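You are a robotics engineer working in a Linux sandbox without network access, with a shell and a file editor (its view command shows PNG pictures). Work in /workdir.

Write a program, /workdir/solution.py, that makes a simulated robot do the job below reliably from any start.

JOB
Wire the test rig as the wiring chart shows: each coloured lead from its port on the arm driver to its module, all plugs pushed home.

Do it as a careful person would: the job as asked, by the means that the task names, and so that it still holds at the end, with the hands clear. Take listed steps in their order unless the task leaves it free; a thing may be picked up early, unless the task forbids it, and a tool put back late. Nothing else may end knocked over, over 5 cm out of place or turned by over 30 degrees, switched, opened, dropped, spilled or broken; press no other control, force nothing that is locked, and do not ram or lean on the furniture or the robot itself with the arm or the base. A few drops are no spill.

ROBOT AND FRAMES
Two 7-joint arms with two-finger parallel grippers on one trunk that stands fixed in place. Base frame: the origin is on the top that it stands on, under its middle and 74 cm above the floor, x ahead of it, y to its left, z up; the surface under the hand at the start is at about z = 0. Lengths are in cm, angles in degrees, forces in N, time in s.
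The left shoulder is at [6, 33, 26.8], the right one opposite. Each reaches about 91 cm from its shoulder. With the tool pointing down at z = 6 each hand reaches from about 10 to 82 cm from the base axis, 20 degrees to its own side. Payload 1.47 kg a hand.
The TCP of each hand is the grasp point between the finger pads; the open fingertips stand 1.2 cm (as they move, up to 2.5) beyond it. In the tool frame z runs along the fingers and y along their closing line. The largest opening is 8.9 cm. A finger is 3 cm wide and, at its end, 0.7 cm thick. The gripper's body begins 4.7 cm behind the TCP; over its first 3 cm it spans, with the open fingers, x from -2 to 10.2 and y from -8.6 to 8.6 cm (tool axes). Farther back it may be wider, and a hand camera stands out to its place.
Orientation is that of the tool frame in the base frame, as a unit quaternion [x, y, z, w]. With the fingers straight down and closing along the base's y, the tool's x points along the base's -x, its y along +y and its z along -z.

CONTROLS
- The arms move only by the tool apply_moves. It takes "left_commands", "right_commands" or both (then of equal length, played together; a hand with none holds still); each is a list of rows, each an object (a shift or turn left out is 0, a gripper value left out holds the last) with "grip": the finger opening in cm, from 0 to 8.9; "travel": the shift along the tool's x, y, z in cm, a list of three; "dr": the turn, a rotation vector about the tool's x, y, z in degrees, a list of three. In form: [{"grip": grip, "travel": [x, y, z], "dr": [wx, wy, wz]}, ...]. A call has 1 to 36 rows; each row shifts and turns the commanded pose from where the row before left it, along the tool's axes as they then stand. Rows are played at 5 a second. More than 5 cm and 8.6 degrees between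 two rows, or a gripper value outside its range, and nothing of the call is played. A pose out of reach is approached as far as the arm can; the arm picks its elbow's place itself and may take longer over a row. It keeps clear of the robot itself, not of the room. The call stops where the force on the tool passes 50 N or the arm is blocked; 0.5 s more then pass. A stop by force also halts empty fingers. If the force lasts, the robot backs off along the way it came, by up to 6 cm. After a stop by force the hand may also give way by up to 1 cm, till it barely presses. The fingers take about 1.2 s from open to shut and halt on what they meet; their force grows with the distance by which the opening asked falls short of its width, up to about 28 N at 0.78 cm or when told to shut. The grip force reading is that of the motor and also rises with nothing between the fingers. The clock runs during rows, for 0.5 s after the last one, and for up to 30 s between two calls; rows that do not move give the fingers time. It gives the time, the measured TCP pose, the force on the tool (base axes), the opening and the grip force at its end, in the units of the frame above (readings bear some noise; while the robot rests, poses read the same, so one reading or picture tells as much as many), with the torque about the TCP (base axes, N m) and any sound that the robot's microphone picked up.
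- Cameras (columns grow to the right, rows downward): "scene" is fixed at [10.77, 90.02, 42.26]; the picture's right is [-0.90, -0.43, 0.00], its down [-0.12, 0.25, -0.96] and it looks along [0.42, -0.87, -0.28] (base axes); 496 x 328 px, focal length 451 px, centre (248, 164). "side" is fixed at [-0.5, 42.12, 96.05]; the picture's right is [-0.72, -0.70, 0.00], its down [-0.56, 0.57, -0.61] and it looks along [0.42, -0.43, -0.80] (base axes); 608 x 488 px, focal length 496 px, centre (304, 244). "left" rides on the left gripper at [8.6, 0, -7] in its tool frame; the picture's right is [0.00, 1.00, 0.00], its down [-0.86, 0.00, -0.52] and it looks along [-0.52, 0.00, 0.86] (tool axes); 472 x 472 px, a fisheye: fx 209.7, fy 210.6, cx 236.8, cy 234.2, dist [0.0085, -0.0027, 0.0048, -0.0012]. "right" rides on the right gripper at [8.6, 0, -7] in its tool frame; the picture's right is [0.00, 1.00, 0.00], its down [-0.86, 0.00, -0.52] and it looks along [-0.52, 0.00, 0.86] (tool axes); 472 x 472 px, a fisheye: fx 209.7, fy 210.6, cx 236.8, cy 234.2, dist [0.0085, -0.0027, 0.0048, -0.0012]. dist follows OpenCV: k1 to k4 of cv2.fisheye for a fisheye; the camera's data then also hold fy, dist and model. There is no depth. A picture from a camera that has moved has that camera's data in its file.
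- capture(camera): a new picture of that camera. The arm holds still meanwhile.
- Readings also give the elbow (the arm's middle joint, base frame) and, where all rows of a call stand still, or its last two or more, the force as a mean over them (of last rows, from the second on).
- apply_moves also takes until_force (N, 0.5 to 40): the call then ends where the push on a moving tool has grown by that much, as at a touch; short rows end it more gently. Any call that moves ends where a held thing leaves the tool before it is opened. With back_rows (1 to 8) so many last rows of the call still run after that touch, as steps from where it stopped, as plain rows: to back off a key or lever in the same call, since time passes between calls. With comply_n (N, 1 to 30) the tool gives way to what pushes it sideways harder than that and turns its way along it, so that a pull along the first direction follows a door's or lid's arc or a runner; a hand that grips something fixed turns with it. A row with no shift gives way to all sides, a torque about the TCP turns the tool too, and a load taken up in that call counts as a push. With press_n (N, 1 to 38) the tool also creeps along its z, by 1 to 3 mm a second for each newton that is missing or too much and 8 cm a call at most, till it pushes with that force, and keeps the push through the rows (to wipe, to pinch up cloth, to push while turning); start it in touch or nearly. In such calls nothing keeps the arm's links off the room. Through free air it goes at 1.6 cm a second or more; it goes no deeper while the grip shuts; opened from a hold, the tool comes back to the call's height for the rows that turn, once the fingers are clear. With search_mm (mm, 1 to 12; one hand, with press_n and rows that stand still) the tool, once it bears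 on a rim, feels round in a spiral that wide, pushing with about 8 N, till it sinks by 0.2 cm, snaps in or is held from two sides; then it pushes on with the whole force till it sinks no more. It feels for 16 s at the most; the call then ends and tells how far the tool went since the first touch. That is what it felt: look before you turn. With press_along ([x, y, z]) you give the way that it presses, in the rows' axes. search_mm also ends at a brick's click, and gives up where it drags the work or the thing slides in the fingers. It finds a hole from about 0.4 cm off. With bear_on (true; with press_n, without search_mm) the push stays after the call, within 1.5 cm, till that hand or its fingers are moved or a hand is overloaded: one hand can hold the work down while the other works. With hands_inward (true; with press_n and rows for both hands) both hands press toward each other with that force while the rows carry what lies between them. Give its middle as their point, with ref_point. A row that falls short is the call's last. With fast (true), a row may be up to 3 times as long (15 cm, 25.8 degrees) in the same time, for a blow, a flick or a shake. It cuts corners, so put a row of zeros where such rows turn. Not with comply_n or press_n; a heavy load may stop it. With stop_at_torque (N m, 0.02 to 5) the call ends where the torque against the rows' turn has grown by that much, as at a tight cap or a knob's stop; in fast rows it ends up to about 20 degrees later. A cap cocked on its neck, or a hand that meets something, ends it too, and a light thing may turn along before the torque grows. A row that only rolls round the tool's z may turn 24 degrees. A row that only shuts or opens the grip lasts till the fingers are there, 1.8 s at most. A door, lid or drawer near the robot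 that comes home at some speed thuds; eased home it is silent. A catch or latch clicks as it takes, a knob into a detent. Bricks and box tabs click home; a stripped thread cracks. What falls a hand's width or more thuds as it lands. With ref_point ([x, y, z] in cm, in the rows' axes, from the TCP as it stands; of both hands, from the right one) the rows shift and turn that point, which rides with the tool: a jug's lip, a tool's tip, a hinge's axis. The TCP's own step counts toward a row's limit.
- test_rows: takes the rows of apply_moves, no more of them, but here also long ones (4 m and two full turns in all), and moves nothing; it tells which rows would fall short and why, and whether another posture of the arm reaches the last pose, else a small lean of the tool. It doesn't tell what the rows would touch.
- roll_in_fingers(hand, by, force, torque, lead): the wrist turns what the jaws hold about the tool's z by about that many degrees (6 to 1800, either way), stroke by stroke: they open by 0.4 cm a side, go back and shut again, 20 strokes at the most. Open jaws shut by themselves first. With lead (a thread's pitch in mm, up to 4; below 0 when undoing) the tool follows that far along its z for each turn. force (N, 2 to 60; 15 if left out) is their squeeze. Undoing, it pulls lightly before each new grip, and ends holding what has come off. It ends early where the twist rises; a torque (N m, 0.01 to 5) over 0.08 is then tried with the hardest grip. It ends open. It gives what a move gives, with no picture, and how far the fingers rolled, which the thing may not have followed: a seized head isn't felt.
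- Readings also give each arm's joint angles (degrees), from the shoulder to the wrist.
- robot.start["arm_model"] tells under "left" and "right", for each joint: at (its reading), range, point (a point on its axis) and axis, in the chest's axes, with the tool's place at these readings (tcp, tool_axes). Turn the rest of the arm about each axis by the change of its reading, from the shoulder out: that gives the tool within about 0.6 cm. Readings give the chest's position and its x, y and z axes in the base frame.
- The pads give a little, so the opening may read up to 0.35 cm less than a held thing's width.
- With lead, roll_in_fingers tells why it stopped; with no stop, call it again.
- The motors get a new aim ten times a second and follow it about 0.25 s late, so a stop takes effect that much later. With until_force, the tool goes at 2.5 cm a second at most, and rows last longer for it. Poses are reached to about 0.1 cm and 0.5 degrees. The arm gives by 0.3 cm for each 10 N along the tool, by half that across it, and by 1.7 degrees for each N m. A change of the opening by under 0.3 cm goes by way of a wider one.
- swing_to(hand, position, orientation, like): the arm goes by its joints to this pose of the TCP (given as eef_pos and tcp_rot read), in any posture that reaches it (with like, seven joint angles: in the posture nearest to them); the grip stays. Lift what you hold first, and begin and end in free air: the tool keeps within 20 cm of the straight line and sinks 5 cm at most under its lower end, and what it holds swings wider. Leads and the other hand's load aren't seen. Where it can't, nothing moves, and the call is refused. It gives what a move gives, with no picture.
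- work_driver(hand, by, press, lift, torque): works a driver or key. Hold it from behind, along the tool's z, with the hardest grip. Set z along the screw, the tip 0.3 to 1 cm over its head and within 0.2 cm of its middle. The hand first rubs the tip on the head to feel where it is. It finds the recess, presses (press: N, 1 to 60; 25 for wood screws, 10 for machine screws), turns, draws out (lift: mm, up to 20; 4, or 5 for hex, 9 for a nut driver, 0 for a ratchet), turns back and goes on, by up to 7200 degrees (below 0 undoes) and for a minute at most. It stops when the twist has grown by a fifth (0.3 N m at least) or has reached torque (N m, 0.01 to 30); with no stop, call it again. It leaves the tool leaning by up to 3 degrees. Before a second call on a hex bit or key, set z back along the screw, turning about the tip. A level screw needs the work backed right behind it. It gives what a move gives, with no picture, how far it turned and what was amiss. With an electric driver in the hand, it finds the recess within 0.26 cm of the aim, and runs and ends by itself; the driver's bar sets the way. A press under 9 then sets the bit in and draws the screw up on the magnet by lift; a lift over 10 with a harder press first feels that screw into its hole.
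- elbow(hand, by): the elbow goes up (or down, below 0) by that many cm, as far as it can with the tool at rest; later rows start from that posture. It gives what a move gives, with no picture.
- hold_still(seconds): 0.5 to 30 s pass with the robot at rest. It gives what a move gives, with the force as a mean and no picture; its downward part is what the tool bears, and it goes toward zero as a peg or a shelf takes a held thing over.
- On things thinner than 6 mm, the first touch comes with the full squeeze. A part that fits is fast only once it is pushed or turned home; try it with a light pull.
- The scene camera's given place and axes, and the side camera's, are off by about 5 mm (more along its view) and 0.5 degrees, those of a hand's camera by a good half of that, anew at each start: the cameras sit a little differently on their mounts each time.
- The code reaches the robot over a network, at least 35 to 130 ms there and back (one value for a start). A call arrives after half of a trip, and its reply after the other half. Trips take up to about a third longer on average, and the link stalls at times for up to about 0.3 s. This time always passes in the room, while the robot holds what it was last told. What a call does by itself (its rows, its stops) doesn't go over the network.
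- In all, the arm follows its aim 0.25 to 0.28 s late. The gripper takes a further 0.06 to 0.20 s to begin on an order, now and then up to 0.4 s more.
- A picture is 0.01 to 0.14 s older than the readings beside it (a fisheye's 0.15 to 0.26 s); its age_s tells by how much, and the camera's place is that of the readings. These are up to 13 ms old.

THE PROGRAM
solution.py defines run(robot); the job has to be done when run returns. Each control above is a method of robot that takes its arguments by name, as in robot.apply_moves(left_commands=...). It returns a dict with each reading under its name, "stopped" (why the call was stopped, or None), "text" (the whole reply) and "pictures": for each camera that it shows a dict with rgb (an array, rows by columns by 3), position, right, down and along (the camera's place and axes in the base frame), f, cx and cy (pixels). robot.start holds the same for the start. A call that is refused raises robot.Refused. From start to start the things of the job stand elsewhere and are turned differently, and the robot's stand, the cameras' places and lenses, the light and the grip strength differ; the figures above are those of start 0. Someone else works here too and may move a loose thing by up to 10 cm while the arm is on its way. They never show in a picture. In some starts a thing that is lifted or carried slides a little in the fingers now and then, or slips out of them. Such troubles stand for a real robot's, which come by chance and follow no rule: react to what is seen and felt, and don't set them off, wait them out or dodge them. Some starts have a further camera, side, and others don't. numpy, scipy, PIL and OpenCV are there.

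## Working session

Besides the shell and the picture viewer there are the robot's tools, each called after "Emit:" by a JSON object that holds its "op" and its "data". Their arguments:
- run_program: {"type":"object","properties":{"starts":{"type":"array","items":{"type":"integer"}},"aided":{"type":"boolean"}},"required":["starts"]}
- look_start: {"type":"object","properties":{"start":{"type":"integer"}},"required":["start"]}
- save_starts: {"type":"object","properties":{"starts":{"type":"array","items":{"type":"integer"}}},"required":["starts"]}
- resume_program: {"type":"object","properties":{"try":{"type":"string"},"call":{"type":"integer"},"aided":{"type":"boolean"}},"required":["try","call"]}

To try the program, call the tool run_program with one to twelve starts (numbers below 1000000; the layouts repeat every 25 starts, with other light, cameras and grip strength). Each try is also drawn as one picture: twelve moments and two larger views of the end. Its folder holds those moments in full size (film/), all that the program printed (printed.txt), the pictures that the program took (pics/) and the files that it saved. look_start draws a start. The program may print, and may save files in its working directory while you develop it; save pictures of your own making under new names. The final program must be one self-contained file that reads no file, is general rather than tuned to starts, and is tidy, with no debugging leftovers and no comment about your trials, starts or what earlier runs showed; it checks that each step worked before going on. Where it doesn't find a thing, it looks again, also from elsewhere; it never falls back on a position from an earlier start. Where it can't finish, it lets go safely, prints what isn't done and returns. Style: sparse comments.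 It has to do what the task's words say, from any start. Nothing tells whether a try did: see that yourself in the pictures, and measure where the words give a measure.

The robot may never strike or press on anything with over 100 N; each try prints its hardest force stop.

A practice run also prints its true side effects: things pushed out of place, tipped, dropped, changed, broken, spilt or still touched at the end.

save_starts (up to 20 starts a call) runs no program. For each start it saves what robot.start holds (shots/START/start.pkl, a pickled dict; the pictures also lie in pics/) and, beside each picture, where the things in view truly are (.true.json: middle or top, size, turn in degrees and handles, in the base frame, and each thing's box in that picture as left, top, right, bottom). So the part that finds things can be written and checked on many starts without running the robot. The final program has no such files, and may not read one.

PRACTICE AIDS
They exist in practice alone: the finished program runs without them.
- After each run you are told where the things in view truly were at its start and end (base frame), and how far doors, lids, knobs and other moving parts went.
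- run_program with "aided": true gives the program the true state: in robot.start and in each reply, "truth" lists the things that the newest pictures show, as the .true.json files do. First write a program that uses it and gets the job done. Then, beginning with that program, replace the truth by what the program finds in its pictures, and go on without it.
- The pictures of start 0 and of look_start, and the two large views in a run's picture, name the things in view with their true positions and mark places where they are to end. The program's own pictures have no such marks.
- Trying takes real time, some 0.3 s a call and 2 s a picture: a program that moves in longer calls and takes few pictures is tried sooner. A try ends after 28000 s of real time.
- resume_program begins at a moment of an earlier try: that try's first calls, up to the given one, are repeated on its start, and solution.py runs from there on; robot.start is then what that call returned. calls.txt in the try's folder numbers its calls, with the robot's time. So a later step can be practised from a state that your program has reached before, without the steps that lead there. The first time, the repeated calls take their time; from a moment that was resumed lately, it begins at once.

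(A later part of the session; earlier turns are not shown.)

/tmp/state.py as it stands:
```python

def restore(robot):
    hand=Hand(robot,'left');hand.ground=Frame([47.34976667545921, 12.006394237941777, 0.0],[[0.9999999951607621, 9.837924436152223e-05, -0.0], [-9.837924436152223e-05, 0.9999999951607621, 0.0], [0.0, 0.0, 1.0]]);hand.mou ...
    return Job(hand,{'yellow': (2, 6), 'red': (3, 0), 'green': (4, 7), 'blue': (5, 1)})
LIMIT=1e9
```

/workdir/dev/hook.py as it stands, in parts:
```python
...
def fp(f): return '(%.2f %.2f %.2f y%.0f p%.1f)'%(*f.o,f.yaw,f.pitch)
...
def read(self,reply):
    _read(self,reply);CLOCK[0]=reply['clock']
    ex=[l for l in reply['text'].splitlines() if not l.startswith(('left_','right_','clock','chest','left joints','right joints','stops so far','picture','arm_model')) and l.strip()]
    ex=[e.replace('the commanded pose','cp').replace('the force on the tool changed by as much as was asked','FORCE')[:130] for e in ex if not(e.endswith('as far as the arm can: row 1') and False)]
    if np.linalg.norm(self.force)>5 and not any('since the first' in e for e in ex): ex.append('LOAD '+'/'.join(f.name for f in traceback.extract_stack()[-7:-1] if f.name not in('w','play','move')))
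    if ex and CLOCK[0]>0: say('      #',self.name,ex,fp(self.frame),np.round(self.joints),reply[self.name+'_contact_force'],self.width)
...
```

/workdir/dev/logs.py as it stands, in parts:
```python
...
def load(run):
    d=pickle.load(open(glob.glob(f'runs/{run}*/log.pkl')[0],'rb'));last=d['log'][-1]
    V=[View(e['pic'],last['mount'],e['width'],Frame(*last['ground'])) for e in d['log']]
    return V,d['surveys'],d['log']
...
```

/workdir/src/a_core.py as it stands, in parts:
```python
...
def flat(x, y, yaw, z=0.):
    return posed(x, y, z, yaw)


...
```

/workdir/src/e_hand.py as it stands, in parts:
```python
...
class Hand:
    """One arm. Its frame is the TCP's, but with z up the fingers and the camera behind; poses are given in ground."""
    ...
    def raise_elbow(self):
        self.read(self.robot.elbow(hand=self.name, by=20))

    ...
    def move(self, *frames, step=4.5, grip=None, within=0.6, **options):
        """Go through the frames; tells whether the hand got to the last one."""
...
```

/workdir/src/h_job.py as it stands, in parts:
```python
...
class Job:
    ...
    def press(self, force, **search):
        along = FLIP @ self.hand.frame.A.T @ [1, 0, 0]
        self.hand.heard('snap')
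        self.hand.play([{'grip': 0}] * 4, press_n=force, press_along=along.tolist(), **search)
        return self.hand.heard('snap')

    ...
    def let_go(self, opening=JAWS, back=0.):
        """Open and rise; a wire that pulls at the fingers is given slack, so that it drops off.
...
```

View /workdir/runs/036_start721/film.png

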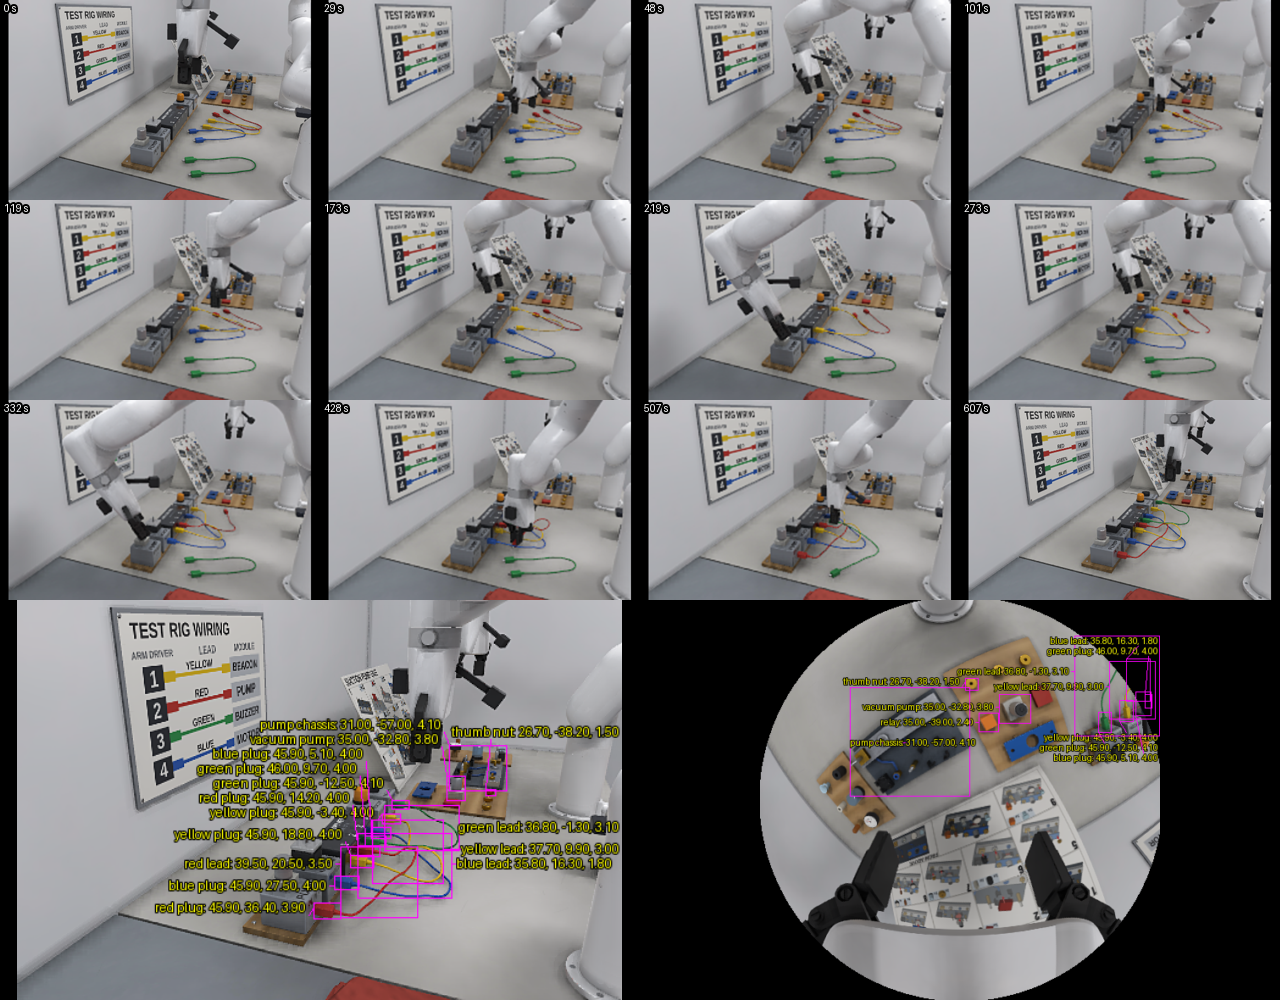

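View /workdir/runs/036_start718/film.png

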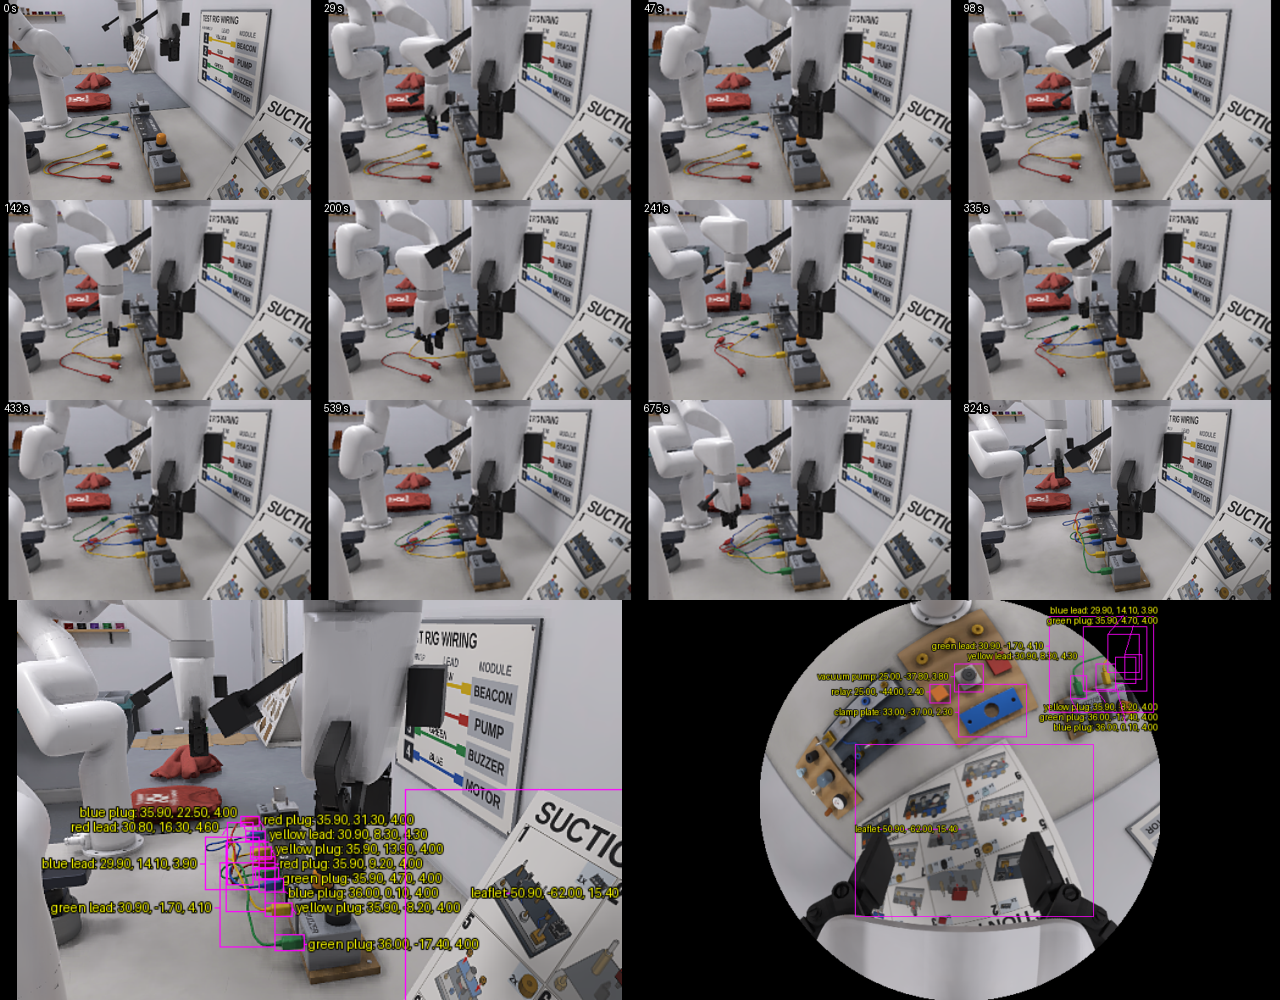

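```bash
cd /workdir; sed -n 98,118p runs/030_start496/log.txt | cut -c1-420; awk '$2>385 && $2<460' runs/036_start721/calls.txt | tr '\n' ';'; echo; grep -h "press [01] hand (-[0-9.]* 2[345]" runs/0[23]*/log.txt | cut -c12-140 | sort -t'[' -k2 -n | awk 'NR%2' | head -70
```

```text
 778/394.2 straighten [ -48.  -16.   67.  149.   23.   40. -160.] [  32.  -18.    1.  131.    0.   66. -147.]
 813/409.5 __init__ S6 True
        red   3 (0.04 2.30 4.00 y0 p0.0) q0.82 | None (-8.27 10.10 1.05 y74 p-17.1) q0.93 L=39.0
        yellow2 (0.04 6.90 4.00 y0 p0.0) q0.93 | 6 (-0.01 -15.50 4.00 y0 p0.0) q0.85 L=39.8
        green None (-7.43 19.97 0.83 y30 p0.2) q0.91 | None (-11.06 26.23 0.80 y30 p0.0) q0.91 L=38.0
        blue  1 (0.05 15.50 4.00 y0 p0.0) q0.92 | 5 (0.06 -6.90 4.00 y0 p0.0) q0.88 L=39.4
 815/409.5 improve 12.9 (5.4) r0>0 g1>4 g0>7
 816/409.5 ways [((1.95, 0, -0.3, 0), 0), ((2.4, 0, -0.3, 0), 0)]
 826/419.7 fit_plug   #46 (-8.31 10.17 1.03 y74 p-17.1) d=(0.06 0.06 -0.00 y1 p0.0)[0.85]
 840/429.1 take True hand (-8.81 8.30 3.76 y74 p-0.4) [ 40   1 -19 154   2  25 -86] w=1.61 plug (-8.29 10.17 1.03 y74 p-17.1)
 880/444.8 carry True hand (-5.16 24.52 6.11 y0 p16.8) [  44   -9  -58  163  -31    7 -164] w=1.61 plug (-2.50 24.54 4.08 y0 p0.1)
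 884/445.8 fit_plug   #47 (-3.00 24.54 4.09 y0 p0.1) d=(-0.50 0.00 0.00 y0 p0.0)[0.87]
 884/445.8 check_hold True hand (-5.16 24.52 6.12 y0 p16.8) [  44   -9  -58  163  -31    7 -164] w=1.61 plug (-2.75 24.54 3.84 y0 p0.1)
 904/452.3       # left ['the left tool went since the first touch: [1.07, 0.02, -0.2]', 'heard: snap', 'stopped in row 4 (left hand): the force on the tool passed its limit at 50 N (the readings are from after the stop); cp is now the'] (-2.00 24.47 6.19 y1 p12.3) [  81.   -6.  -90.  154.  -15.   14. -175.] [-5.1, 0.4, 0.6] 1.61
 904/452.3 press 1 hand (-2.00 24.47 6.19 y1 p12.3) [  81   -6  -90  154  -15   14 -175] w=1.61 plug (0.22 24.46 3.73 y0 p-4.4)
 908/455.5 insert True hand (-3.10 24.48 12.12 y0 p12.6) [  49  -23  -58  153  -35   31 -160] w=2.41 
 908/455.5 carry_out ===== ('red', 0, 0) True
 911/458.6 straighten [  49.  -23.  -58.  153.  -35.   31. -160.] [  32.  -18.    2.  131.    0.   66. -147.]
 933/474.0 __init__ S7 True
        red   0 (0.04 24.50 4.00 y0 p0.0) q0.87 | 3 (0.03 2.30 4.00 y0 p0.0) q0.83 L=38.0
        yellow2 (0.07 6.90 4.00 y0 p0.0) q0.89 | 6 (-0.01 -15.50 4.00 y0 p0.0) q0.81 L=38.8
186 385.2 s apply_moves;187 386.2 s apply_moves;188 387.2 s apply_moves;189 388.4 s apply_moves;190 389.8 s apply_moves;191 391.9 s swing_to;192 394.8 s apply_moves;193 395.9 s hold_still;194 395.9 s capture;195 398.5 s apply_moves;196 399.5 s hold_still;197 399.6 s capture;198 401.9 s apply_moves;199 402.9 s hold_still;200 403.0 s capture;201 405.9 s apply_moves;202 407.0 s hold_still;203 407.0 s capture;204 416.8 s apply_moves;205 417.8 s hold_still;206 417.9 s capture;207 419.4 s apply_moves;208 420.2 s apply_moves;209 420.9 s apply_moves;210 423.1 s apply_moves;211 424.1 s apply_moves;212 425.4 s apply_moves;213 427.0 s apply_moves;214 428.3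 s apply_moves;215 431.1 s apply_moves;216 443.5 s apply_moves;217 444.6 s hold_still;218 444.6 s capture;219 445.6 s apply_moves;220 446.3 s apply_moves;221 447.1 s apply_moves;222 450.2 s apply_moves;223 452.4 s apply_moves;224 453.6 s apply_moves;225 454.8 s apply_moves;226 456.5 s swing_to;227 459.4 s apply_moves;
press 0 hand (-2.27 24.53 6.14 y0 p-1.1) [ -96   72   92  135  -75   79 -142] w=1.60 plug (0.07 24.54 3.91 y0 p-1.1)
press 1 hand (-1.86 24.54 6.12 y-0 p-2.4) [ -94   65   89  134  -70   74 -144] w=1.58 plug (0.02 24.53 3.99 y-0 p-2.6)
press 1 hand (-1.91 24.43 6.27 y-0 p-3.1) [ -87   43   83  136  -54   57 -146] w=1.57 plug (0.07 24.40 3.99 y-0 p-3.1)
press 1 hand (-1.82 24.52 6.20 y-0 p-2.1) [ -80   38   82  138  -50   51 -142] w=1.60 plug (-0.01 24.50 4.00 y-0 p-2.2)
press 1 hand (-1.86 24.51 6.26 y0 p-2.1) [  11   -3   -8  152   -2   34 -175] w=1.60 plug (0.01 24.55 4.01 y0 p-2.3)
press 1 hand (-1.80 24.54 6.17 y0 p-2.1) [  13   -3  -11  152   -1   33 -176] w=1.60 plug (0.03 24.55 4.01 y0 p-2.3)
press 1 hand (-2.05 24.54 6.25 y0 p3.9) [  13   -7  -11  158   -3   25 -176] w=1.60 plug (0.04 24.54 4.07 y0 p-2.5)
press 1 hand (-1.73 24.52 6.20 y-0 p-2.5) [  14  -12  -11  161   -6   34 -173] w=1.60 plug (0.05 24.54 4.00 y-0 p-2.5)
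press 1 hand (-1.81 24.57 6.60 y0 p-3.1) [  16   -4  -13  151   -2   36 -176] w=1.64 plug (-0.00 24.58 3.97 y0 p-3.2)
press 1 hand (-1.82 24.53 6.38 y-0 p-2.9) [  17   -3  -15  151   -2   35 -176] w=1.61 plug (-0.01 24.54 4.02 y-0 p-2.6)
press 1 hand (-2.79 24.43 6.76 y0 p12.4) [  18  -13  -18  166  -15   14 -167] w=1.62 plug (0.07 24.43 3.98 y0 p-2.6)
press 1 hand (-1.86 24.49 6.15 y0 p-2.2) [  19   -3  -16  152   -2   34 -176] w=1.63 plug (0.02 24.50 4.04 y0 p-2.1)
press 1 hand (-1.60 24.55 6.26 y-0 p-2.5) [  20   -3  -17  151   -2   34 -176] w=1.61 plug (0.08 24.56 3.99 y-0 p-2.5)
press 1 hand (-1.80 24.58 6.15 y0 p-2.6) [  20   -3  -18  152   -2   34 -176] w=1.63 plug (0.02 24.59 3.98 y0 p-2.3)
 press 1 hand (-1.75 24.52 6.22 y-0 p-2.3) [  22   -4  -20  152   -2   34 -176] w=1.61 plug (0.04 24.52 4.02 y-0 p-2.4)
press 1 hand (-1.85 24.52 6.16 y-0 p-1.8) [  22  -14  -21  162   -9   33 -171] w=1.60 plug (0.03 24.52 3.99 y-0 p-1.7)
press 1 hand (-3.02 24.50 6.33 y0 p11.8) [  23  -12  -24  166  -17   14 -166] w=1.60 plug (0.04 24.48 3.99 y-0 p-2.8)
press 1 hand (-1.96 24.50 6.31 y0 p-2.9) [  25   -4  -23  151   -2   35 -176] w=1.58 plug (0.02 24.50 4.01 y0 p-2.8)
press 1 hand (-1.65 24.58 6.25 y-0 p-4.0) [  27   -2  -25  150   -2   36 -176] w=1.60 plug (-0.01 24.59 3.96 y-0 p-4.3)
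press 1 hand (-1.70 24.54 6.47 y0 p-3.1) [  28  -14  -27  160  -11   36 -168] w=1.58 plug (0.07 24.56 4.03 y0 p-3.3)
press 1 hand (-1.60 24.56 6.19 y0 p-2.6) [  30   -3  -28  151   -2   34 -176] w=1.62 plug (0.05 24.56 4.00 y0 p-2.5)
press 1 hand (-1.90 24.50 6.12 y0 p-2.1) [  31  -14  -30  162  -14   34 -166] w=1.59 plug (0.10 24.53 3.96 y0 p-2.1)
press 1 hand (-1.74 24.52 6.38 y0 p-3.0) [  40   -4  -38  151   -4   35 -174] w=1.58 plug (-0.01 24.53 4.02 y0 p-2.8)
press 1 hand (-1.99 24.47 6.37 y-0 p-2.5) [  40   -5  -39  152   -4   34 -175] w=1.60 plug (0.01 24.43 4.02 y-0 p-2.6)
press 1 hand (-1.81 24.53 6.24 y0 p-2.7) [  42   -4  -41  151   -5   35 -174] w=1.61 plug (0.07 24.54 4.01 y0 p-2.6)
press 1 hand (-2.26 24.56 6.33 y0 p4.4) [  45  -10  -46  158  -15   25 -167] w=1.59 plug (-0.04 24.53 4.02 y-0 p-2.6)
press 1 hand (-2.18 24.51 6.15 y-0 p3.2) [  46   -9  -46  157  -15   27 -166] w=1.62 plug (0.07 24.51 4.02 y-0 p-1.8)
press 1 hand (-2.33 24.50 6.38 y0 p-1.6) [  51   -8  -59  153  -14   34 -175] w=1.59 plug (-0.03 24.52 4.00 y0 p-1.7)
press 1 hand (-1.69 24.45 6.39 y-0 p-4.5) [  53   -3  -52  149   -3   37 -175] w=1.61 plug (-0.03 24.43 3.96 y-0 p-4.5)
press 1 hand (-1.78 24.45 6.24 y-0 p-3.2) [  55   -4  -54  151   -4   35 -176] w=1.61 plug (0.07 24.40 3.98 y-0 p-3.3)
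press 1 hand (-1.93 24.47 6.38 y-0 p1.3) [  58  -10  -59  155  -16   30 -167] w=1.60 plug (0.00 24.42 4.03 y-0 p-4.4)
press 1 hand (-1.66 24.43 6.26 y0 p-2.9) [  68   -8  -75  150  -13   36 -176] w=1.60 plug (-0.02 24.40 3.99 y0 p-2.9)
press 1 hand (-1.65 24.54 6.31 y0 p-2.2) [  94  -23 -107  138  -33   43 -168] w=1.59 plug (0.05 24.52 4.00 y0 p-2.4)
press 1 hand (-1.85 24.53 6.24 y-0 p-2.4) [  97  -19 -110  139  -30   41 -170] w=1.60 plug (-0.02 24.54 3.99 y-0 p-2.2)
press 1 hand (-1.72 24.54 6.32 y0 p-2.9) [ 100  -41  -97  137  -53   55 -140] w=1.60 plug (0.09 24.54 3.98 y0 p-3.2)
press 1 hand (-1.88 24.42 6.33 y-0 p-2.8) [ 101  -34  -99  138  -47   50 -143] w=1.61 plug (-0.03 24.45 4.06 y-0 p-2.8)
press 1 hand (-2.03 24.48 5.97 y-0 p-2.3) [ 101  -34 -100  139  -47   49 -143] w=1.60 plug (0.11 24.49 3.95 y-0 p-2.4)
press 1 hand (-1.76 24.42 6.24 y-0 p-3.2) [ 102  -31 -101  138  -43   48 -146] w=1.58 plug (0.04 24.41 3.99 y-0 p-3.1)
press 1 hand (-1.70 24.43 6.25 y-0 p-2.5) [ 103  -17 -110  140  -26   40 -166] w=1.60 plug (0.05 24.41 4.00 y-0 p-2.2)
press 1 hand (-1.83 24.45 6.37 y0 p-2.5) [ 103  -16 -109  140  -25   40 -166] w=1.61 plug (0.02 24.47 4.00 y0 p-2.5)
press 1 hand (-1.51 24.47 6.39 y0 p-2.2) [ 104  -16 -110  140  -26   39 -166] w=1.60 plug (0.03 24.51 4.01 y0 p-2.2)
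press 1 hand (-1.75 24.47 6.12 y0 p-2.7) [ 104  -18 -110  140  -27   40 -165] w=1.64 plug (0.02 24.49 3.96 y0 p-2.7)
press 1 hand (-1.76 24.51 6.17 y0 p-1.9) [ 105  -16 -111  140  -24   38 -167] w=1.60 plug (0.08 24.52 3.98 y0 p-2.2)
press 1 hand (-1.71 24.41 6.28 y-0 p-3.0) [ 113  -15 -112  140  -23   40 -161] w=1.61 plug (0.06 24.40 3.97 y-0 p-3.1)
```

```bash
cd /workdir; cat dev/exp.sh; ls dev; cat runs/036_start721/pics/007_left.json; ls runs/036_start721/film
```

```text
#!/bin/bash
# exp.sh RUN file : src + hook + state of RUN + experiment
cd /workdir
python3 - $1 > /tmp/state.py <<'P'
import pickle,sys,glob
d=pickle.load(open(glob.glob(f'runs/{sys.argv[1]}*/log.pkl')[0],'rb'))['log'][-1]
print(f'''
def restore(robot):
    hand=Hand(robot,'left');hand.ground=Frame({d['ground'][0].tolist()},{d['ground'][1].tolist()});hand.mount[:]={d['mount'].tolist()};hand.read(robot.start)
    return Job(hand,{{'yellow': (2, 6), 'red': (3, 0), 'green': (4, 7), 'blue': (5, 1)}})
LIMIT=1e9''')
P
cat src/[a-y]_*.py dev/hook.py /tmp/state.py $2 > solution.py
python3 -c "NOLOG=1;exec(open('solution.py').read())" && echo built
ba0.py
base.py
cam.py
cmp.py
ed.py
elbows.py
exp.sh
exp1.py
exp2.py
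exp3.py
exp4.py
hook.py
layouts.py
lib.py
logs.py
miss.py
mont.py
pick.py
replan.py
sum.sh
t_plan.py
t_rig.py
t_trace.py
takes.py
x1.py
x2.py
x3.py
x_swing.py
{"position": [29.37, 12.08, 33.88], "right": [-0.0022, 1.0, -0.0017], "down": [0.8556, 0.0028, 0.5177], "along": [0.5177, -0.0004, -0.8556], "f": 209.7, "cx": 236.8, "cy": 234.2, "fy": 210.6, "dist": [0.0085, -0.0027, 0.0048, -0.0012], "model": "fisheye", "age_s": 0.192}00_0s.png
01_29s.png
02_48s.png
03_101s.png
04_119s.png
05_173s.png
06_219s.png
07_273s.png
08_332s.png
09_428s.png
10_507s.png
11_607s.png
```

```bash
cd /workdir; cat > solution.py <<'E'
def run(robot):
    print(robot.start['text'][:1500])
E
```

```text
(no output)
```

Emit:
{"op": "resume_program", "data": {"try": "036_start721", "call": 222, "aided": true}}

```text
start 721: the program ran to its end; ended at 449 s after 0 calls; force stops 1, the hardest at 50 N; side effects: rig red lead b is still touched; picture: runs/037_start721/film.png
truly, at the start (base frame, cm): yellow lead middle [26.5, 1.9, 0.5]; yellow plug middle [38.6, 5.7, 0.8], turned -85.0 degrees; yellow plug middle [37.7, -0.8, 0.8], turned -85.0 degrees; red lead middle [25.4, -4.7, 0.4]; red plug middle [37.1, -8.1, 0.8], turned -121.0 degrees; red plug middle [33.2, -14.0, 0.8], turned -125.0 degrees; green lead middle [26.8, 28.5, 0.3]; green plug middle [35.1, 37.5, 0.8], turned -60.0 degrees; green plug middle [38.7, 31.2, 0.8], turned -60.0 degrees; blue lead middle [31.0, 8.1, 0.3]; blue plug middle [38.8, 17.6, 0.8], turned -57.0 degrees; blue plug middle [42.7, 11.5, 0.8], turned -57.0 degrees; folded red t-shirt middle [29.0, 58.8, 3.1], turned -89.0 degrees; folded red t-shirt middle [29.3, 59.2, 1.0], turned -91.0 degrees; rubber pad middle [35.0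, -25.8, 1.4], turned -90.0 degrees; clamp plate middle [43.0, -32.0, 2.3], turned -90.0 degrees
truly, at the end (base frame, cm): yellow lead middle [37.8, 10.2, 3.2]; yellow plug middle [45.9, 18.8, 4.0], turned -88.0 degrees; yellow plug middle [45.9, -3.4, 4.0], turned -93.0 degrees; red lead middle [39.7, 20.6, 3.7]; red plug middle [45.9, 14.2, 4.0], turned -88.0 degrees; red plug middle [46.0, 36.5, 4.0], turned -90.0 degrees; green lead middle [26.8, 28.5, 0.3]; green plug middle [35.1, 37.5, 0.8], turned -60.0 degrees; green plug middle [38.7, 31.2, 0.8], turned -60.0 degrees; blue lead middle [35.8, 16.4, 1.9]; blue plug middle [46.0, 27.5, 4.0], turned -90.0 degrees; blue plug middle [46.0, 5.1, 4.0], turned -90.0 degrees; folded red t-shirt middle [29.0, 58.8, 3.1], turned -89.0 degrees; folded red t-shirt middle [29.3, 59.2, 1.0], turned -91.0 degrees; relay middle [35.0, -39.0, 2.4], turned -90.0 degrees; vacuum pump middle [35.0, -32.8, 3.8], turned -90.0 degrees
clock: 449.2
left_eef_pos: [45.35, 36.51, 6.55]
left_tcp_rot: [-0.001, 0.989, -0.005, 0.146]
left_contact_force: [-6.3, 0.4, 0.8]
left_mean force: [-7.36, -0.33, 2.33]
left_ft_torque: [0.09, 0.11, 0.06]
left_width: 1.62
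left_finger_force: 27.9
left_joint angles: [64.7, -5.8, -74.5, 157.8, -16.1, 7.5, -174.7]
left_elbow: [10.19, 36.47, 56.15]
right_eef_pos: [36.12, -46.02, 32.0]
right_tcp_rot: [0.259, 0.966, 0.002, 0.0]
right_contact_force: [-0.3, -0.1, 0.0]
right_mean force: [-0.11, 0.04, 0.07]
right_ft_torque: [-0.02, 0.0, 0.0]
right_width: 8.88
right_finger_force: 0.0
right_joint angles: [-13.7, -29.8, -7.5, 129.2, -3.6, 80.4, -169.6]
right_elbow: [-3.76, -31.5, 55.04]
left joints allow a turn about the tool's z of: [40.0, -360.0]
the left tool went since the first touch: [0.94, 0.02, 0.15]
chest position: [0.01, 0.0, 26.81]
chest axes: [[1.0, 0.0, 0.0], [0.0, 1.0, 0.0], [0.0, 0.0, 1.0]]
heard: snap
stops so far: 1, the hardest at 50 N
stopped in row 4 (left hand): the force on the tool passed its limit at 50 N (the readings are from after the stop); the commanded pose is now the measured one
```

```bash
cd /workdir; cp final_v1.py solution.py
```

```text
(no output)
```

```bash
cd /workdir; cat > dev/ik.py <<'E'
import pickle,numpy as np
from scipy.spatial.transform import Rotation as R
from scipy.optimize import least_squares
s=pickle.load(open('/workdir/shots/0/start.pkl','rb'));m=s['arm_model']['left']
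FLIP=np.diag([-1.,1,-1])
def fk(q):
    A=np.eye(3);o=np.zeros(3);P=[]
    for pt,ax,at,a in zip(m['point'],m['axis'],m['at'],q):
        p=A@np.array(pt)+o;ax=A@np.array(ax);P.append(p+[0,0,26.8])
        r=R.from_rotvec(ax*np.radians(a-at)).as_matrix()
        A=r@A;o=r@(o-p)+p
    return np.array(P),A@np.array(m['tcp'])+o+[0,0,26.8],A@np.array(m['tool_axes']).T
def swivel(P):
    sh,el,w=P[0],P[3],P[5];u=(w-sh)/np.linalg.norm(w-sh);up=np.array([0,0,1.])-u[2]*u;up/=np.linalg.norm(up);left=np.cross(up,u)
    return np.degrees(np.arctan2((el-sh)@left,(el-sh)@up))
def ik(pos,yaw,pitch,sw,q0):
    T=R.from_euler('ZY',[yaw,-pitch],degrees=True).as_matrix()@FLIP
    def res(q):
        P,p,A=fk(q);return np.r_[p-pos,R.from_matrix(T.T@A).as_rotvec(degrees=True),(swivel(P)-sw)*.3]
    r=least_squares(res,q0);return r.x,r.cost
if __name__=='__main__':
    P,p,A=fk([64.7,-5.8,-74.5,157.8,-16.1,7.5,-174.7]);print(p,A.round(2),P[3],swivel(P))
    for rx,ry in((47.5,12),(42.5,7),(37.5,7),(47.5,7),(42.5,12),(47.5,17)):
      for pitch in(0,17):
        pos=np.array([rx-1.95-2.2*np.sin(np.radians(pitch)),ry+24.5,6.2]);print('rig',rx,ry,'pitch',pitch)
        q0,_=ik(pos,0,pitch,0,[10,-5,-10,155,-3,25,-175])
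        out={}
        for sg in(1,-1):
            q=q0
            for sw in range(0,62,2):
                q,c=ik(pos,0,pitch,sg*sw,q)
                if sw in(0,6,12,20,30,40,50,60): out[sg*sw]=(q,fk(q)[0][3,2])
        print('   '+' | '.join('%d:z%.0f j1 %.0f j6 %.0f j7 %.0f'%(k,out[k][1],out[k][0][0],out[k][0][5],out[k][0][6]) for k in sorted(out) if k<=0))
        print('   '+' | '.join('%d:z%.0f j1 %.0f j6 %.0f j7 %.0f'%(k,out[k][1],out[k][0][0],out[k][0][5],out[k][0][6]) for k in sorted(out) if k>0))
E
python3 dev/ik.py
```

```text
[45.36524159 36.52300415  6.587393  ] [[-0.96 -0.    0.29]
 [-0.    1.   -0.01]
 [-0.29 -0.01 -0.96]] [ 9.90497112 36.57193574 56.09505166] 5.583229301041615
rig 47.5 12 pitch 0
   -60:z42 j1 81 j6 67 j7 -233 | -50:z46 j1 80 j6 59 j7 -229 | -40:z49 j1 79 j6 51 j7 -225 | -30:z52 j1 78 j6 44 j7 -218 | -20:z54 j1 74 j6 38 j7 -210 | -12:z55 j1 67 j6 35 j7 -201 | -6:z56 j1 52 j6 33 j7 -193 | 0:z56 j1 -5 j6 32 j7 -185
   6:z56 j1 -62 j6 33 j7 -177 | 12:z55 j1 -77 j6 35 j7 -169 | 20:z54 j1 -84 j6 38 j7 -161 | 30:z52 j1 -88 j6 44 j7 -152 | 40:z49 j1 -90 j6 51 j7 -146 | 50:z46 j1 -90 j6 59 j7 -141 | 60:z42 j1 -91 j6 67 j7 -138
rig 47.5 12 pitch 17
   -60:z42 j1 -88 j6 56 j7 -244 | -50:z46 j1 -88 j6 47 j7 -244 | -40:z49 j1 -88 j6 37 j7 -243 | -30:z52 j1 -88 j6 28 j7 -240 | -20:z54 j1 -88 j6 19 j7 -235 | -12:z55 j1 -87 j6 13 j7 -226 | -6:z56 j1 -80 j6 9 j7 -215 | 0:z56 j1 -3 j6 6 j7 -194
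   6:z56 j1 67 j6 7 j7 -170 | 12:z55 j1 76 j6 10 j7 -153 | 20:z54 j1 77 j6 16 j7 -141 | 30:z52 j1 77 j6 25 j7 -134 | 40:z49 j1 76 j6 34 j7 -131 | 50:z46 j1 76 j6 43 j7 -129 | 60:z42 j1 76 j6 52 j7 -129
rig 42.5 7 pitch 0
   -60:z42 j1 -82 j6 66 j7 -226 | -50:z46 j1 -81 j6 58 j7 -223 | -40:z50 j1 -79 j6 50 j7 -218 | -30:z52 j1 -78 j6 43 j7 -212 | -20:z55 j1 -74 j6 36 j7 -203 | -12:z56 j1 -66 j6 33 j7 -194 | -6:z56 j1 -49 j6 31 j7 -186 | 0:z56 j1 3 j6 31 j7 -178
   6:z56 j1 54 j6 31 j7 -169 | 12:z56 j1 71 j6 33 j7 -161 | 20:z55 j1 79 j6 36 j7 -152 | 30:z52 j1 82 j6 43 j7 -143 | 40:z50 j1 84 j6 50 j7 -137 | 50:z46 j1 86 j6 58 j7 -132 | 60:z42 j1 87 j6 66 j7 -129
rig 42.5 7 pitch 17
   -60:z42 j1 -67 j6 53 j7 -234 | -50:z46 j1 -66 j6 43 j7 -234 | -40:z50 j1 -64 j6 34 j7 -232 | -30:z53 j1 -61 j6 25 j7 -230 | -20:z55 j1 -54 j6 16 j7 -223 | -12:z56 j1 -40 j6 9 j7 -212 | -6:z56 j1 -20 j6 6 j7 -197 | 0:z57 j1 2 j6 5 j7 -173
   6:z56 j1 26 j6 7 j7 -151 | 12:z56 j1 46 j6 11 j7 -138 | 20:z55 j1 59 j6 18 j7 -129 | 30:z53 j1 66 j6 27 j7 -123 | 40:z50 j1 70 j6 36 j7 -121 | 50:z46 j1 72 j6 45 j7 -120 | 60:z42 j1 73 j6 54 j7 -119
rig 37.5 7 pitch 0
   -60:z42 j1 -70 j6 66 j7 -226 | -50:z46 j1 -68 j6 58 j7 -222 | -40:z50 j1 -64 j6 50 j7 -218 | -30:z53 j1 -59 j6 42 j7 -211 | -20:z55 j1 -49 j6 36 j7 -202 | -12:z56 j1 -34 j6 33 j7 -193 | -6:z56 j1 -18 j6 31 j7 -185 | 0:z56 j1 3 j6 30 j7 -177
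   6:z56 j1 24 j6 31 j7 -169 | 12:z56 j1 40 j6 33 j7 -161 | 20:z55 j1 55 j6 36 j7 -152 | 30:z53 j1 65 j6 42 j7 -143 | 40:z50 j1 70 j6 50 j7 -137 | 50:z46 j1 74 j6 58 j7 -132 | 60:z42 j1 76 j6 66 j7 -128
rig 37.5 7 pitch 17
   -60:z42 j1 -52 j6 52 j7 -230 | -50:z46 j1 -50 j6 42 j7 -230 | -40:z50 j1 -46 j6 33 j7 -228 | -30:z52 j1 -39 j6 24 j7 -225 | -20:z55 j1 -27 j6 15 j7 -217 | -12:z56 j1 -14 j6 10 j7 -205 | -6:z56 j1 -4 j6 7 j7 -190 | 0:z56 j1 2 j6 7 j7 -173
   6:z56 j1 9 j6 8 j7 -156 | 12:z56 j1 20 j6 11 j7 -143 | 20:z55 j1 34 j6 17 j7 -133 | 30:z52 j1 46 j6 26 j7 -127 | 40:z49 j1 53 j6 35 j7 -124 | 50:z46 j1 57 j6 45 j7 -122 | 60:z42 j1 60 j6 54 j7 -122
rig 47.5 7 pitch 0
   -60:z42 j1 88 j6 67 j7 -225 | -50:z46 j1 88 j6 59 j7 -222 | -40:z49 j1 87 j6 51 j7 -217 | -30:z52 j1 85 j6 44 j7 -211 | -20:z54 j1 82 j6 38 j7 -202 | -12:z55 j1 75 j6 34 j7 -194 | -6:z56 j1 61 j6 33 j7 -186 | 0:z56 j1 2 j6 32 j7 -178
   6:z56 j1 -56 j6 33 j7 -170 | 12:z55 j1 -71 j6 34 j7 -162 | 20:z54 j1 -77 j6 38 j7 -153 | 30:z52 j1 -81 j6 44 j7 -145 | 40:z49 j1 -83 j6 51 j7 -138 | 50:z46 j1 -83 j6 59 j7 -134 | 60:z42 j1 -84 j6 67 j7 -130
rig 47.5 7 pitch 17
   -60:z42 j1 -79 j6 53 j7 -235 | -50:z46 j1 -79 j6 44 j7 -235 | -40:z49 j1 -79 j6 35 j7 -233 | -30:z52 j1 -79 j6 26 j7 -230 | -20:z54 j1 -79 j6 17 j7 -224 | -12:z55 j1 -78 j6 11 j7 -213 | -6:z56 j1 -69 j6 7 j7 -198 | 0:z56 j1 2 j6 6 j7 -174
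   6:z56 j1 75 j6 8 j7 -152 | 12:z55 j1 83 j6 12 j7 -139 | 20:z54 j1 84 j6 19 j7 -129 | 30:z52 j1 84 j6 27 j7 -124 | 40:z49 j1 84 j6 36 j7 -121 | 50:z46 j1 84 j6 46 j7 -120 | 60:z42 j1 84 j6 55 j7 -119
rig 42.5 12 pitch 0
   -60:z42 j1 -90 j6 66 j7 -235 | -50:z46 j1 -89 j6 58 j7 -231 | -40:z50 j1 -88 j6 50 j7 -226 | -30:z52 j1 -86 j6 43 j7 -220 | -20:z55 j1 -83 j6 37 j7 -211 | -12:z56 j1 -75 j6 33 j7 -202 | -6:z56 j1 -59 j6 31 j7 -194 | 0:z56 j1 -6 j6 31 j7 -186
   6:z56 j1 47 j6 31 j7 -177 | 12:z56 j1 63 j6 33 j7 -169 | 20:z55 j1 71 j6 37 j7 -160 | 30:z52 j1 75 j6 43 j7 -152 | 40:z50 j1 77 j6 50 j7 -145 | 50:z46 j1 78 j6 58 j7 -140 | 60:z42 j1 79 j6 66 j7 -137
rig 42.5 12 pitch 17
   -60:z42 j1 -78 j6 56 j7 -245 | -50:z46 j1 -76 j6 46 j7 -245 | -40:z50 j1 -74 j6 37 j7 -244 | -30:z53 j1 -71 j6 28 j7 -241 | -20:z55 j1 -64 j6 19 j7 -236 | -12:z56 j1 -50 j6 12 j7 -228 | -6:z56 j1 -30 j6 8 j7 -216 | 0:z57 j1 -4 j6 5 j7 -197
   6:z56 j1 18 j6 5 j7 -172 | 12:z56 j1 37 j6 9 j7 -155 | 20:z55 j1 51 j6 15 j7 -142 | 30:z53 j1 58 j6 24 j7 -135 | 40:z50 j1 61 j6 33 j7 -132 | 50:z46 j1 63 j6 42 j7 -131 | 60:z42 j1 64 j6 52 j7 -130
rig 47.5 17 pitch 0
   -60:z42 j1 72 j6 67 j7 -239 | -50:z45 j1 72 j6 59 j7 -236 | -40:z49 j1 70 j6 51 j7 -231 | -30:z52 j1 68 j6 44 j7 -225 | -20:z54 j1 64 j6 38 j7 -216 | -12:z55 j1 55 j6 35 j7 -208 | -6:z55 j1 38 j6 33 j7 -200 | 0:z56 j1 -12 j6 33 j7 -192
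   6:z55 j1 -62 j6 33 j7 -184 | 12:z55 j1 -79 j6 35 j7 -177 | 20:z54 j1 -88 j6 38 j7 -168 | 30:z52 j1 -93 j6 44 j7 -159 | 40:z49 j1 -95 j6 51 j7 -153 | 50:z45 j1 -96 j6 59 j7 -148 | 60:z42 j1 -96 j6 67 j7 -145
rig 47.5 17 pitch 17
   -60:z42 j1 -98 j6 58 j7 -253 | -50:z46 j1 -98 j6 49 j7 -252 | -40:z49 j1 -98 j6 40 j7 -251 | -30:z52 j1 -99 j6 31 j7 -249 | -20:z54 j1 -100 j6 22 j7 -244 | -12:z55 j1 -100 j6 16 j7 -237 | -6:z56 j1 -100 j6 11 j7 -228 | 0:z56 j1 -8 j6 8 j7 -212
   6:z56 j1 71 j6 7 j7 -189 | 12:z55 j1 73 j6 9 j7 -169 | 20:z54 j1 73 j6 15 j7 -154 | 30:z52 j1 72 j6 23 j7 -145 | 40:z49 j1 71 j6 32 j7 -141 | 50:z45 j1 70 j6 41 j7 -139 | 60:z41 j1 70 j6 50 j7 -138
```

```bash
cd /workdir; cat > dev/x4.py <<'E'

LIMIT=1e9
def _run(robot):
    hand=Hand(robot,'left');hand.ground=flat(47.5,12,0);hand.read(robot.start)
    job=Job(hand,{})
    F=hand.frame;print('start',fp(F),hand.joints)
    for n,by in enumerate((-4,0,-4,0,-2,0,-7,0,-4,0)):
        hand.move(F+[-1.2,0,0],step=0.4)
        hand.raise_elbow();j0=np.round(hand.joints);f0=hand.frame;t0=CLOCK[0]
        if by: hand.read(robot.elbow(hand='left',by=by))
        j1=np.round(hand.joints);d=hand.frame.o-f0.o;t1=CLOCK[0]
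        ok=hand.move(F,within=0.06);j2=np.round(hand.joints)
        s=job.press(18,search_mm=4)
        print(by,j0,'->',j1,'%.1fs'%(t1-t0),d,ok,j2,'\n     snap',s,np.round(hand.joints),fp(hand.frame),hand.stopped[:75])
        hand.move(hand.frame+[-1.5,0,0],step=0.3)
    job.let_go()
E
cat src/[a-y]_*.py dev/hook.py dev/x4.py > solution.py
```

```text
(no output)
```

Emit:
{"op": "resume_program", "data": {"try": "036_start721", "call": 221, "aided": true}}

```text
start 721: the program ran to its end; ended at 561 s after 81 calls; force stops 5, the hardest at 56 N; side effects: none; picture: runs/038_start721/film.png
truly, at the start (base frame, cm): yellow lead middle [26.5, 1.9, 0.5]; yellow plug middle [38.6, 5.7, 0.8], turned -85.0 degrees; yellow plug middle [37.7, -0.8, 0.8], turned -85.0 degrees; red lead middle [25.4, -4.7, 0.4]; red plug middle [37.1, -8.1, 0.8], turned -121.0 degrees; red plug middle [33.2, -14.0, 0.8], turned -125.0 degrees; green lead middle [26.8, 28.5, 0.3]; green plug middle [35.1, 37.5, 0.8], turned -60.0 degrees; green plug middle [38.7, 31.2, 0.8], turned -60.0 degrees; blue lead middle [31.0, 8.1, 0.3]; blue plug middle [38.8, 17.6, 0.8], turned -57.0 degrees; blue plug middle [42.7, 11.5, 0.8], turned -57.0 degrees; folded red t-shirt middle [29.0, 58.8, 3.1], turned -89.0 degrees; folded red t-shirt middle [29.3, 59.2, 1.0], turned -91.0 degrees; rubber pad middle [35.0, -25.8, 1.4], turned -90.0 degrees; clamp plate middle [43.0, -32.0, 2.3], turned -90.0 degrees
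truly, at the end (base frame, cm): yellow lead middle [37.6, 9.8, 2.6]; yellow plug middle [45.9, 18.9, 4.0], turned -89.0 degrees; yellow plug middle [45.9, -3.4, 4.0], turned -93.0 degrees; red lead middle [37.3, 18.2, 2.1]; red plug middle [45.9, 14.2, 4.0], turned -88.0 degrees; red plug middle [41.6, 34.7, 0.8], turned 180.0 degrees; green lead middle [26.8, 28.5, 0.3]; green plug middle [35.1, 37.5, 0.8], turned -60.0 degrees; green plug middle [38.7, 31.2, 0.8], turned -60.0 degrees; blue lead middle [35.8, 16.2, 1.7]; blue plug middle [46.0, 27.5, 4.0], turned -89.0 degrees; blue plug middle [46.0, 5.1, 4.0], turned -91.0 degrees; folded red t-shirt middle [29.0, 58.8, 3.1], turned -89.0 degrees; folded red t-shirt middle [29.3, 59.2, 1.0], turned -91.0 degrees; relay middle [35.0, -39.0, 2.4], turned -90.0 degrees; vacuum pump middle [35.0, -32.8, 3.8], turned -90.0 degrees
 1.3s [ 0.    0.01 -0.02] True [  71.  -30.  -91.  156.  -81.   22. -128.] 
     snap 1 [  76.  -32.  -92.  152.  -75.   26. -132.] (-2.22 24.51 6.63 y0 p18.3) stopped in row 4 (left hand): it sank and bears again, or is held from two 
0 [  34.   -7.  -48.  165.  -31.   -0. -164.] -> [  34.   -7.  -48.  165.  -31.   -0. -164.] 0.0s [0. 0. 0.] True [  45.   -6.  -59.  163.  -29.   -0. -165.] 
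     snap 1 [  62.   -5.  -73.  160.  -16.    3. -175.] (-2.23 24.52 6.51 y0 p19.5) stopped in row 4 (left hand): the force on the tool passed its limit at 51 
-2 [  44.   -9.  -61.  163.  -44.    2. -155.] -> [  63.  -20.  -84.  159.  -73.   12. -133.] 1.3s [-0.02 -0.01  0.  ] True [  70.  -17.  -90.  157.  -72.   10. -133.] 
     snap 1 [  76.  -20.  -93.  154.  -66.   16. -137.] (-2.23 24.49 6.53 y-0 p18.5) stopped in row 4 (left hand): it sank and bears again, or is held from two 
0 [  28.   -7.  -41.  166.  -21.   -0. -172.] -> [  28.   -7.  -41.  166.  -21.   -0. -172.] 0.0s [0. 0. 0.] True [  37.   -5.  -48.  164.  -20.   -1. -172.] 
     snap 1 [  58.   -5.  -69.  160.  -18.    4. -173.] (-2.25 24.50 6.69 y0 p19.3) stopped in row 4 (left hand): the force on the tool passed its limit at 50 
-7 [  43.   -8.  -61.  163.  -44.    2. -155.] -> [  67.  -42.  -88.  157.  -88.   32. -126.] 1.6s [-0.01  0.    0.02] True [  71.  -41.  -90.  155.  -89.   31. -125.] 
     snap 1 [  76.  -41.  -91.  152.  -82.   35. -129.] (-2.21 24.48 6.70 y-0 p18.5) stopped in row 4 (left hand): it sank and bears again, or is held from two 
0 [  34.   -8.  -50.  165.  -33.   -0. -163.] -> [  34.   -8.  -50.  165.  -33.   -0. -163.] 0.0s [0. 0. 0.] True [  42.   -6.  -56.  163.  -25.    0. -168.] 
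     snap 1 [  62.   -7.  -72.  158.  -17.    7. -175.] (-2.18 24.54 6.81 y0 p17.4) stopped in row 4 (left hand): the force on the tool passed its limit at 56 
-4 [  44.   -8.  -62.  164.  -42.    1. -157.] -> [  67.  -32.  -88.  158.  -83.   23. -128.] 1.5s [0.01 0.02 0.  ] True [  71.  -31.  -90.  156.  -83.   23. -127.] 
     snap 1 [  75.  -33.  -92.  152.  -76.   26. -132.] (-2.23 24.50 6.77 y-0 p18.6) stopped in row 4 (left hand): it sank and bears again, or is held from two 
0 [  46.   -9.  -63.  163.  -44.    2. -155.] -> [  46.   -9.  -63.  163.  -44.    2. -155.] 0.0s [0. 0. 0.] True [  52.   -7.  -68.  162.  -38.    0. -159.] 
     snap 1 [  64.   -7.  -75.  158.  -26.    8. -167.] (-2.18 24.51 6.86 y-0 p17.4) stopped in row 4 (left hand): the force on the tool passed its limit at 50
```

```bash
cd /workdir; cp final_v1.py solution.py; cat runs/038_start721/printed.txt
```

```text
start (-3.64 24.57 6.44 y0 p20.8) [46.2, -5.9, -60.6, 162.4, -32.9, 0.2, -162.3]
-4 [  40.   -8.  -57.  164.  -39.    0. -159.] -> [  66.  -29.  -87.  158.  -82.   20. -129.] 1.4s [-0.02 -0.03  0.03] True [  70.  -28.  -91.  156.  -81.   19. -128.] 
     snap 1 [  76.  -31.  -92.  152.  -73.   26. -134.] (-2.30 24.49 6.61 y0 p17.5) stopped in row 4 (left hand): it sank and bears again, or is held from two 
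0 [  52.  -10.  -71.  162.  -55.    2. -146.] -> [  52.  -10.  -71.  162.  -55.    2. -146.] 0.0s [0. 0. 0.] True [  60.   -8.  -77.  161.  -48.    2. -151.] 
     snap 1 [  71.   -9.  -84.  157.  -37.    7. -159.] (-2.21 24.49 6.63 y-0 p18.2) stopped in row 4 (left hand): the force on the tool passed its limit at 50 
-4 [  53.  -11.  -72.  162.  -54.    4. -147.] -> [  66.  -31.  -87.  158.  -82.   22. -128.] 1.3s [ 0.    0.01 -0.02] True [  71.  -30.  -91.  156.  -81.   22. -128.] 
     snap 1 [  76.  -32.  -92.  152.  -75.   26. -132.] (-2.22 24.51 6.63 y0 p18.3) stopped in row 4 (left hand): it sank and bears again, or is held from two 
0 [  34.   -7.  -48.  165.  -31.   -0. -164.] -> [  34.   -7.  -48.  165.  -31.   -0. -164.] 0.0s [0. 0. 0.] True [  45.   -6.  -59.  163.  -29.   -0. -165.] 
     snap 1 [  62.   -5.  -73.  160.  -16.    3. -175.] (-2.23 24.52 6.51 y0 p19.5) stopped in row 4 (left hand): the force on the tool passed its limit at 51 
-2 [  44.   -9.  -61.  163.  -44.    2. -155.] -> [  63.  -20.  -84.  159.  -73.   12. -133.] 1.3s [-0.02 -0.01  0.  ] True [  70.  -17.  -90.  157.  -72.   10. -133.] 
     snap 1 [  76.  -20.  -93.  154.  -66.   16. -137.] (-2.23 24.49 6.53 y-0 p18.5) stopped in row 4 (left hand): it sank and bears again, or is held from two 
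0 [  28.   -7.  -41.  166.  -21.   -0. -172.] -> [  28.   -7.  -41.  166.  -21.   -0. -172.] 0.0s [0. 0. 0.] True [  37.   -5.  -48.  164.  -20.   -1. -172.] 
     snap 1 [  58.   -5.  -69.  160.  -18.    4. -173.] (-2.25 24.50 6.69 y0 p19.3) stopped in row 4 (left hand): the force on the tool passed its limit at 50 
-7 [  43.   -8.  -61.  163.  -44.    2. -155.] -> [  67.  -42.  -88.  157.  -88.   32. -126.] 1.6s [-0.01  0.    0.02] True [  71.  -41.  -90.  155.  -89.   31. -125.] 
     snap 1 [  76.  -41.  -91.  152.  -82.   35. -129.] (-2.21 24.48 6.70 y-0 p18.5) stopped in row 4 (left hand): it sank and bears again, or is held from two 
0 [  34.   -8.  -50.  165.  -33.   -0. -163.] -> [  34.   -8.  -50.  165.  -33.   -0. -163.] 0.0s [0. 0. 0.] True [  42.   -6.  -56.  163.  -25.    0. -168.] 
     snap 1 [  62.   -7.  -72.  158.  -17.    7. -175.] (-2.18 24.54 6.81 y0 p17.4) stopped in row 4 (left hand): the force on the tool passed its limit at 56 
-4 [  44.   -8.  -62.  164.  -42.    1. -157.] -> [  67.  -32.  -88.  158.  -83.   23. -128.] 1.5s [0.01 0.02 0.  ] True [  71.  -31.  -90.  156.  -83.   23. -127.] 
     snap 1 [  75.  -33.  -92.  152.  -76.   26. -132.] (-2.23 24.50 6.77 y-0 p18.6) stopped in row 4 (left hand): it sank and bears again, or is held from two 
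0 [  46.   -9.  -63.  163.  -44.    2. -155.] -> [  46.   -9.  -63.  163.  -44.    2. -155.] 0.0s [0. 0. 0.] True [  52.   -7.  -68.  162.  -38.    0. -159.] 
     snap 1 [  64.   -7.  -75.  158.  -26.    8. -167.] (-2.18 24.51 6.86 y-0 p17.4) stopped in row 4 (left hand): the force on the tool passed its limit at 50 
```

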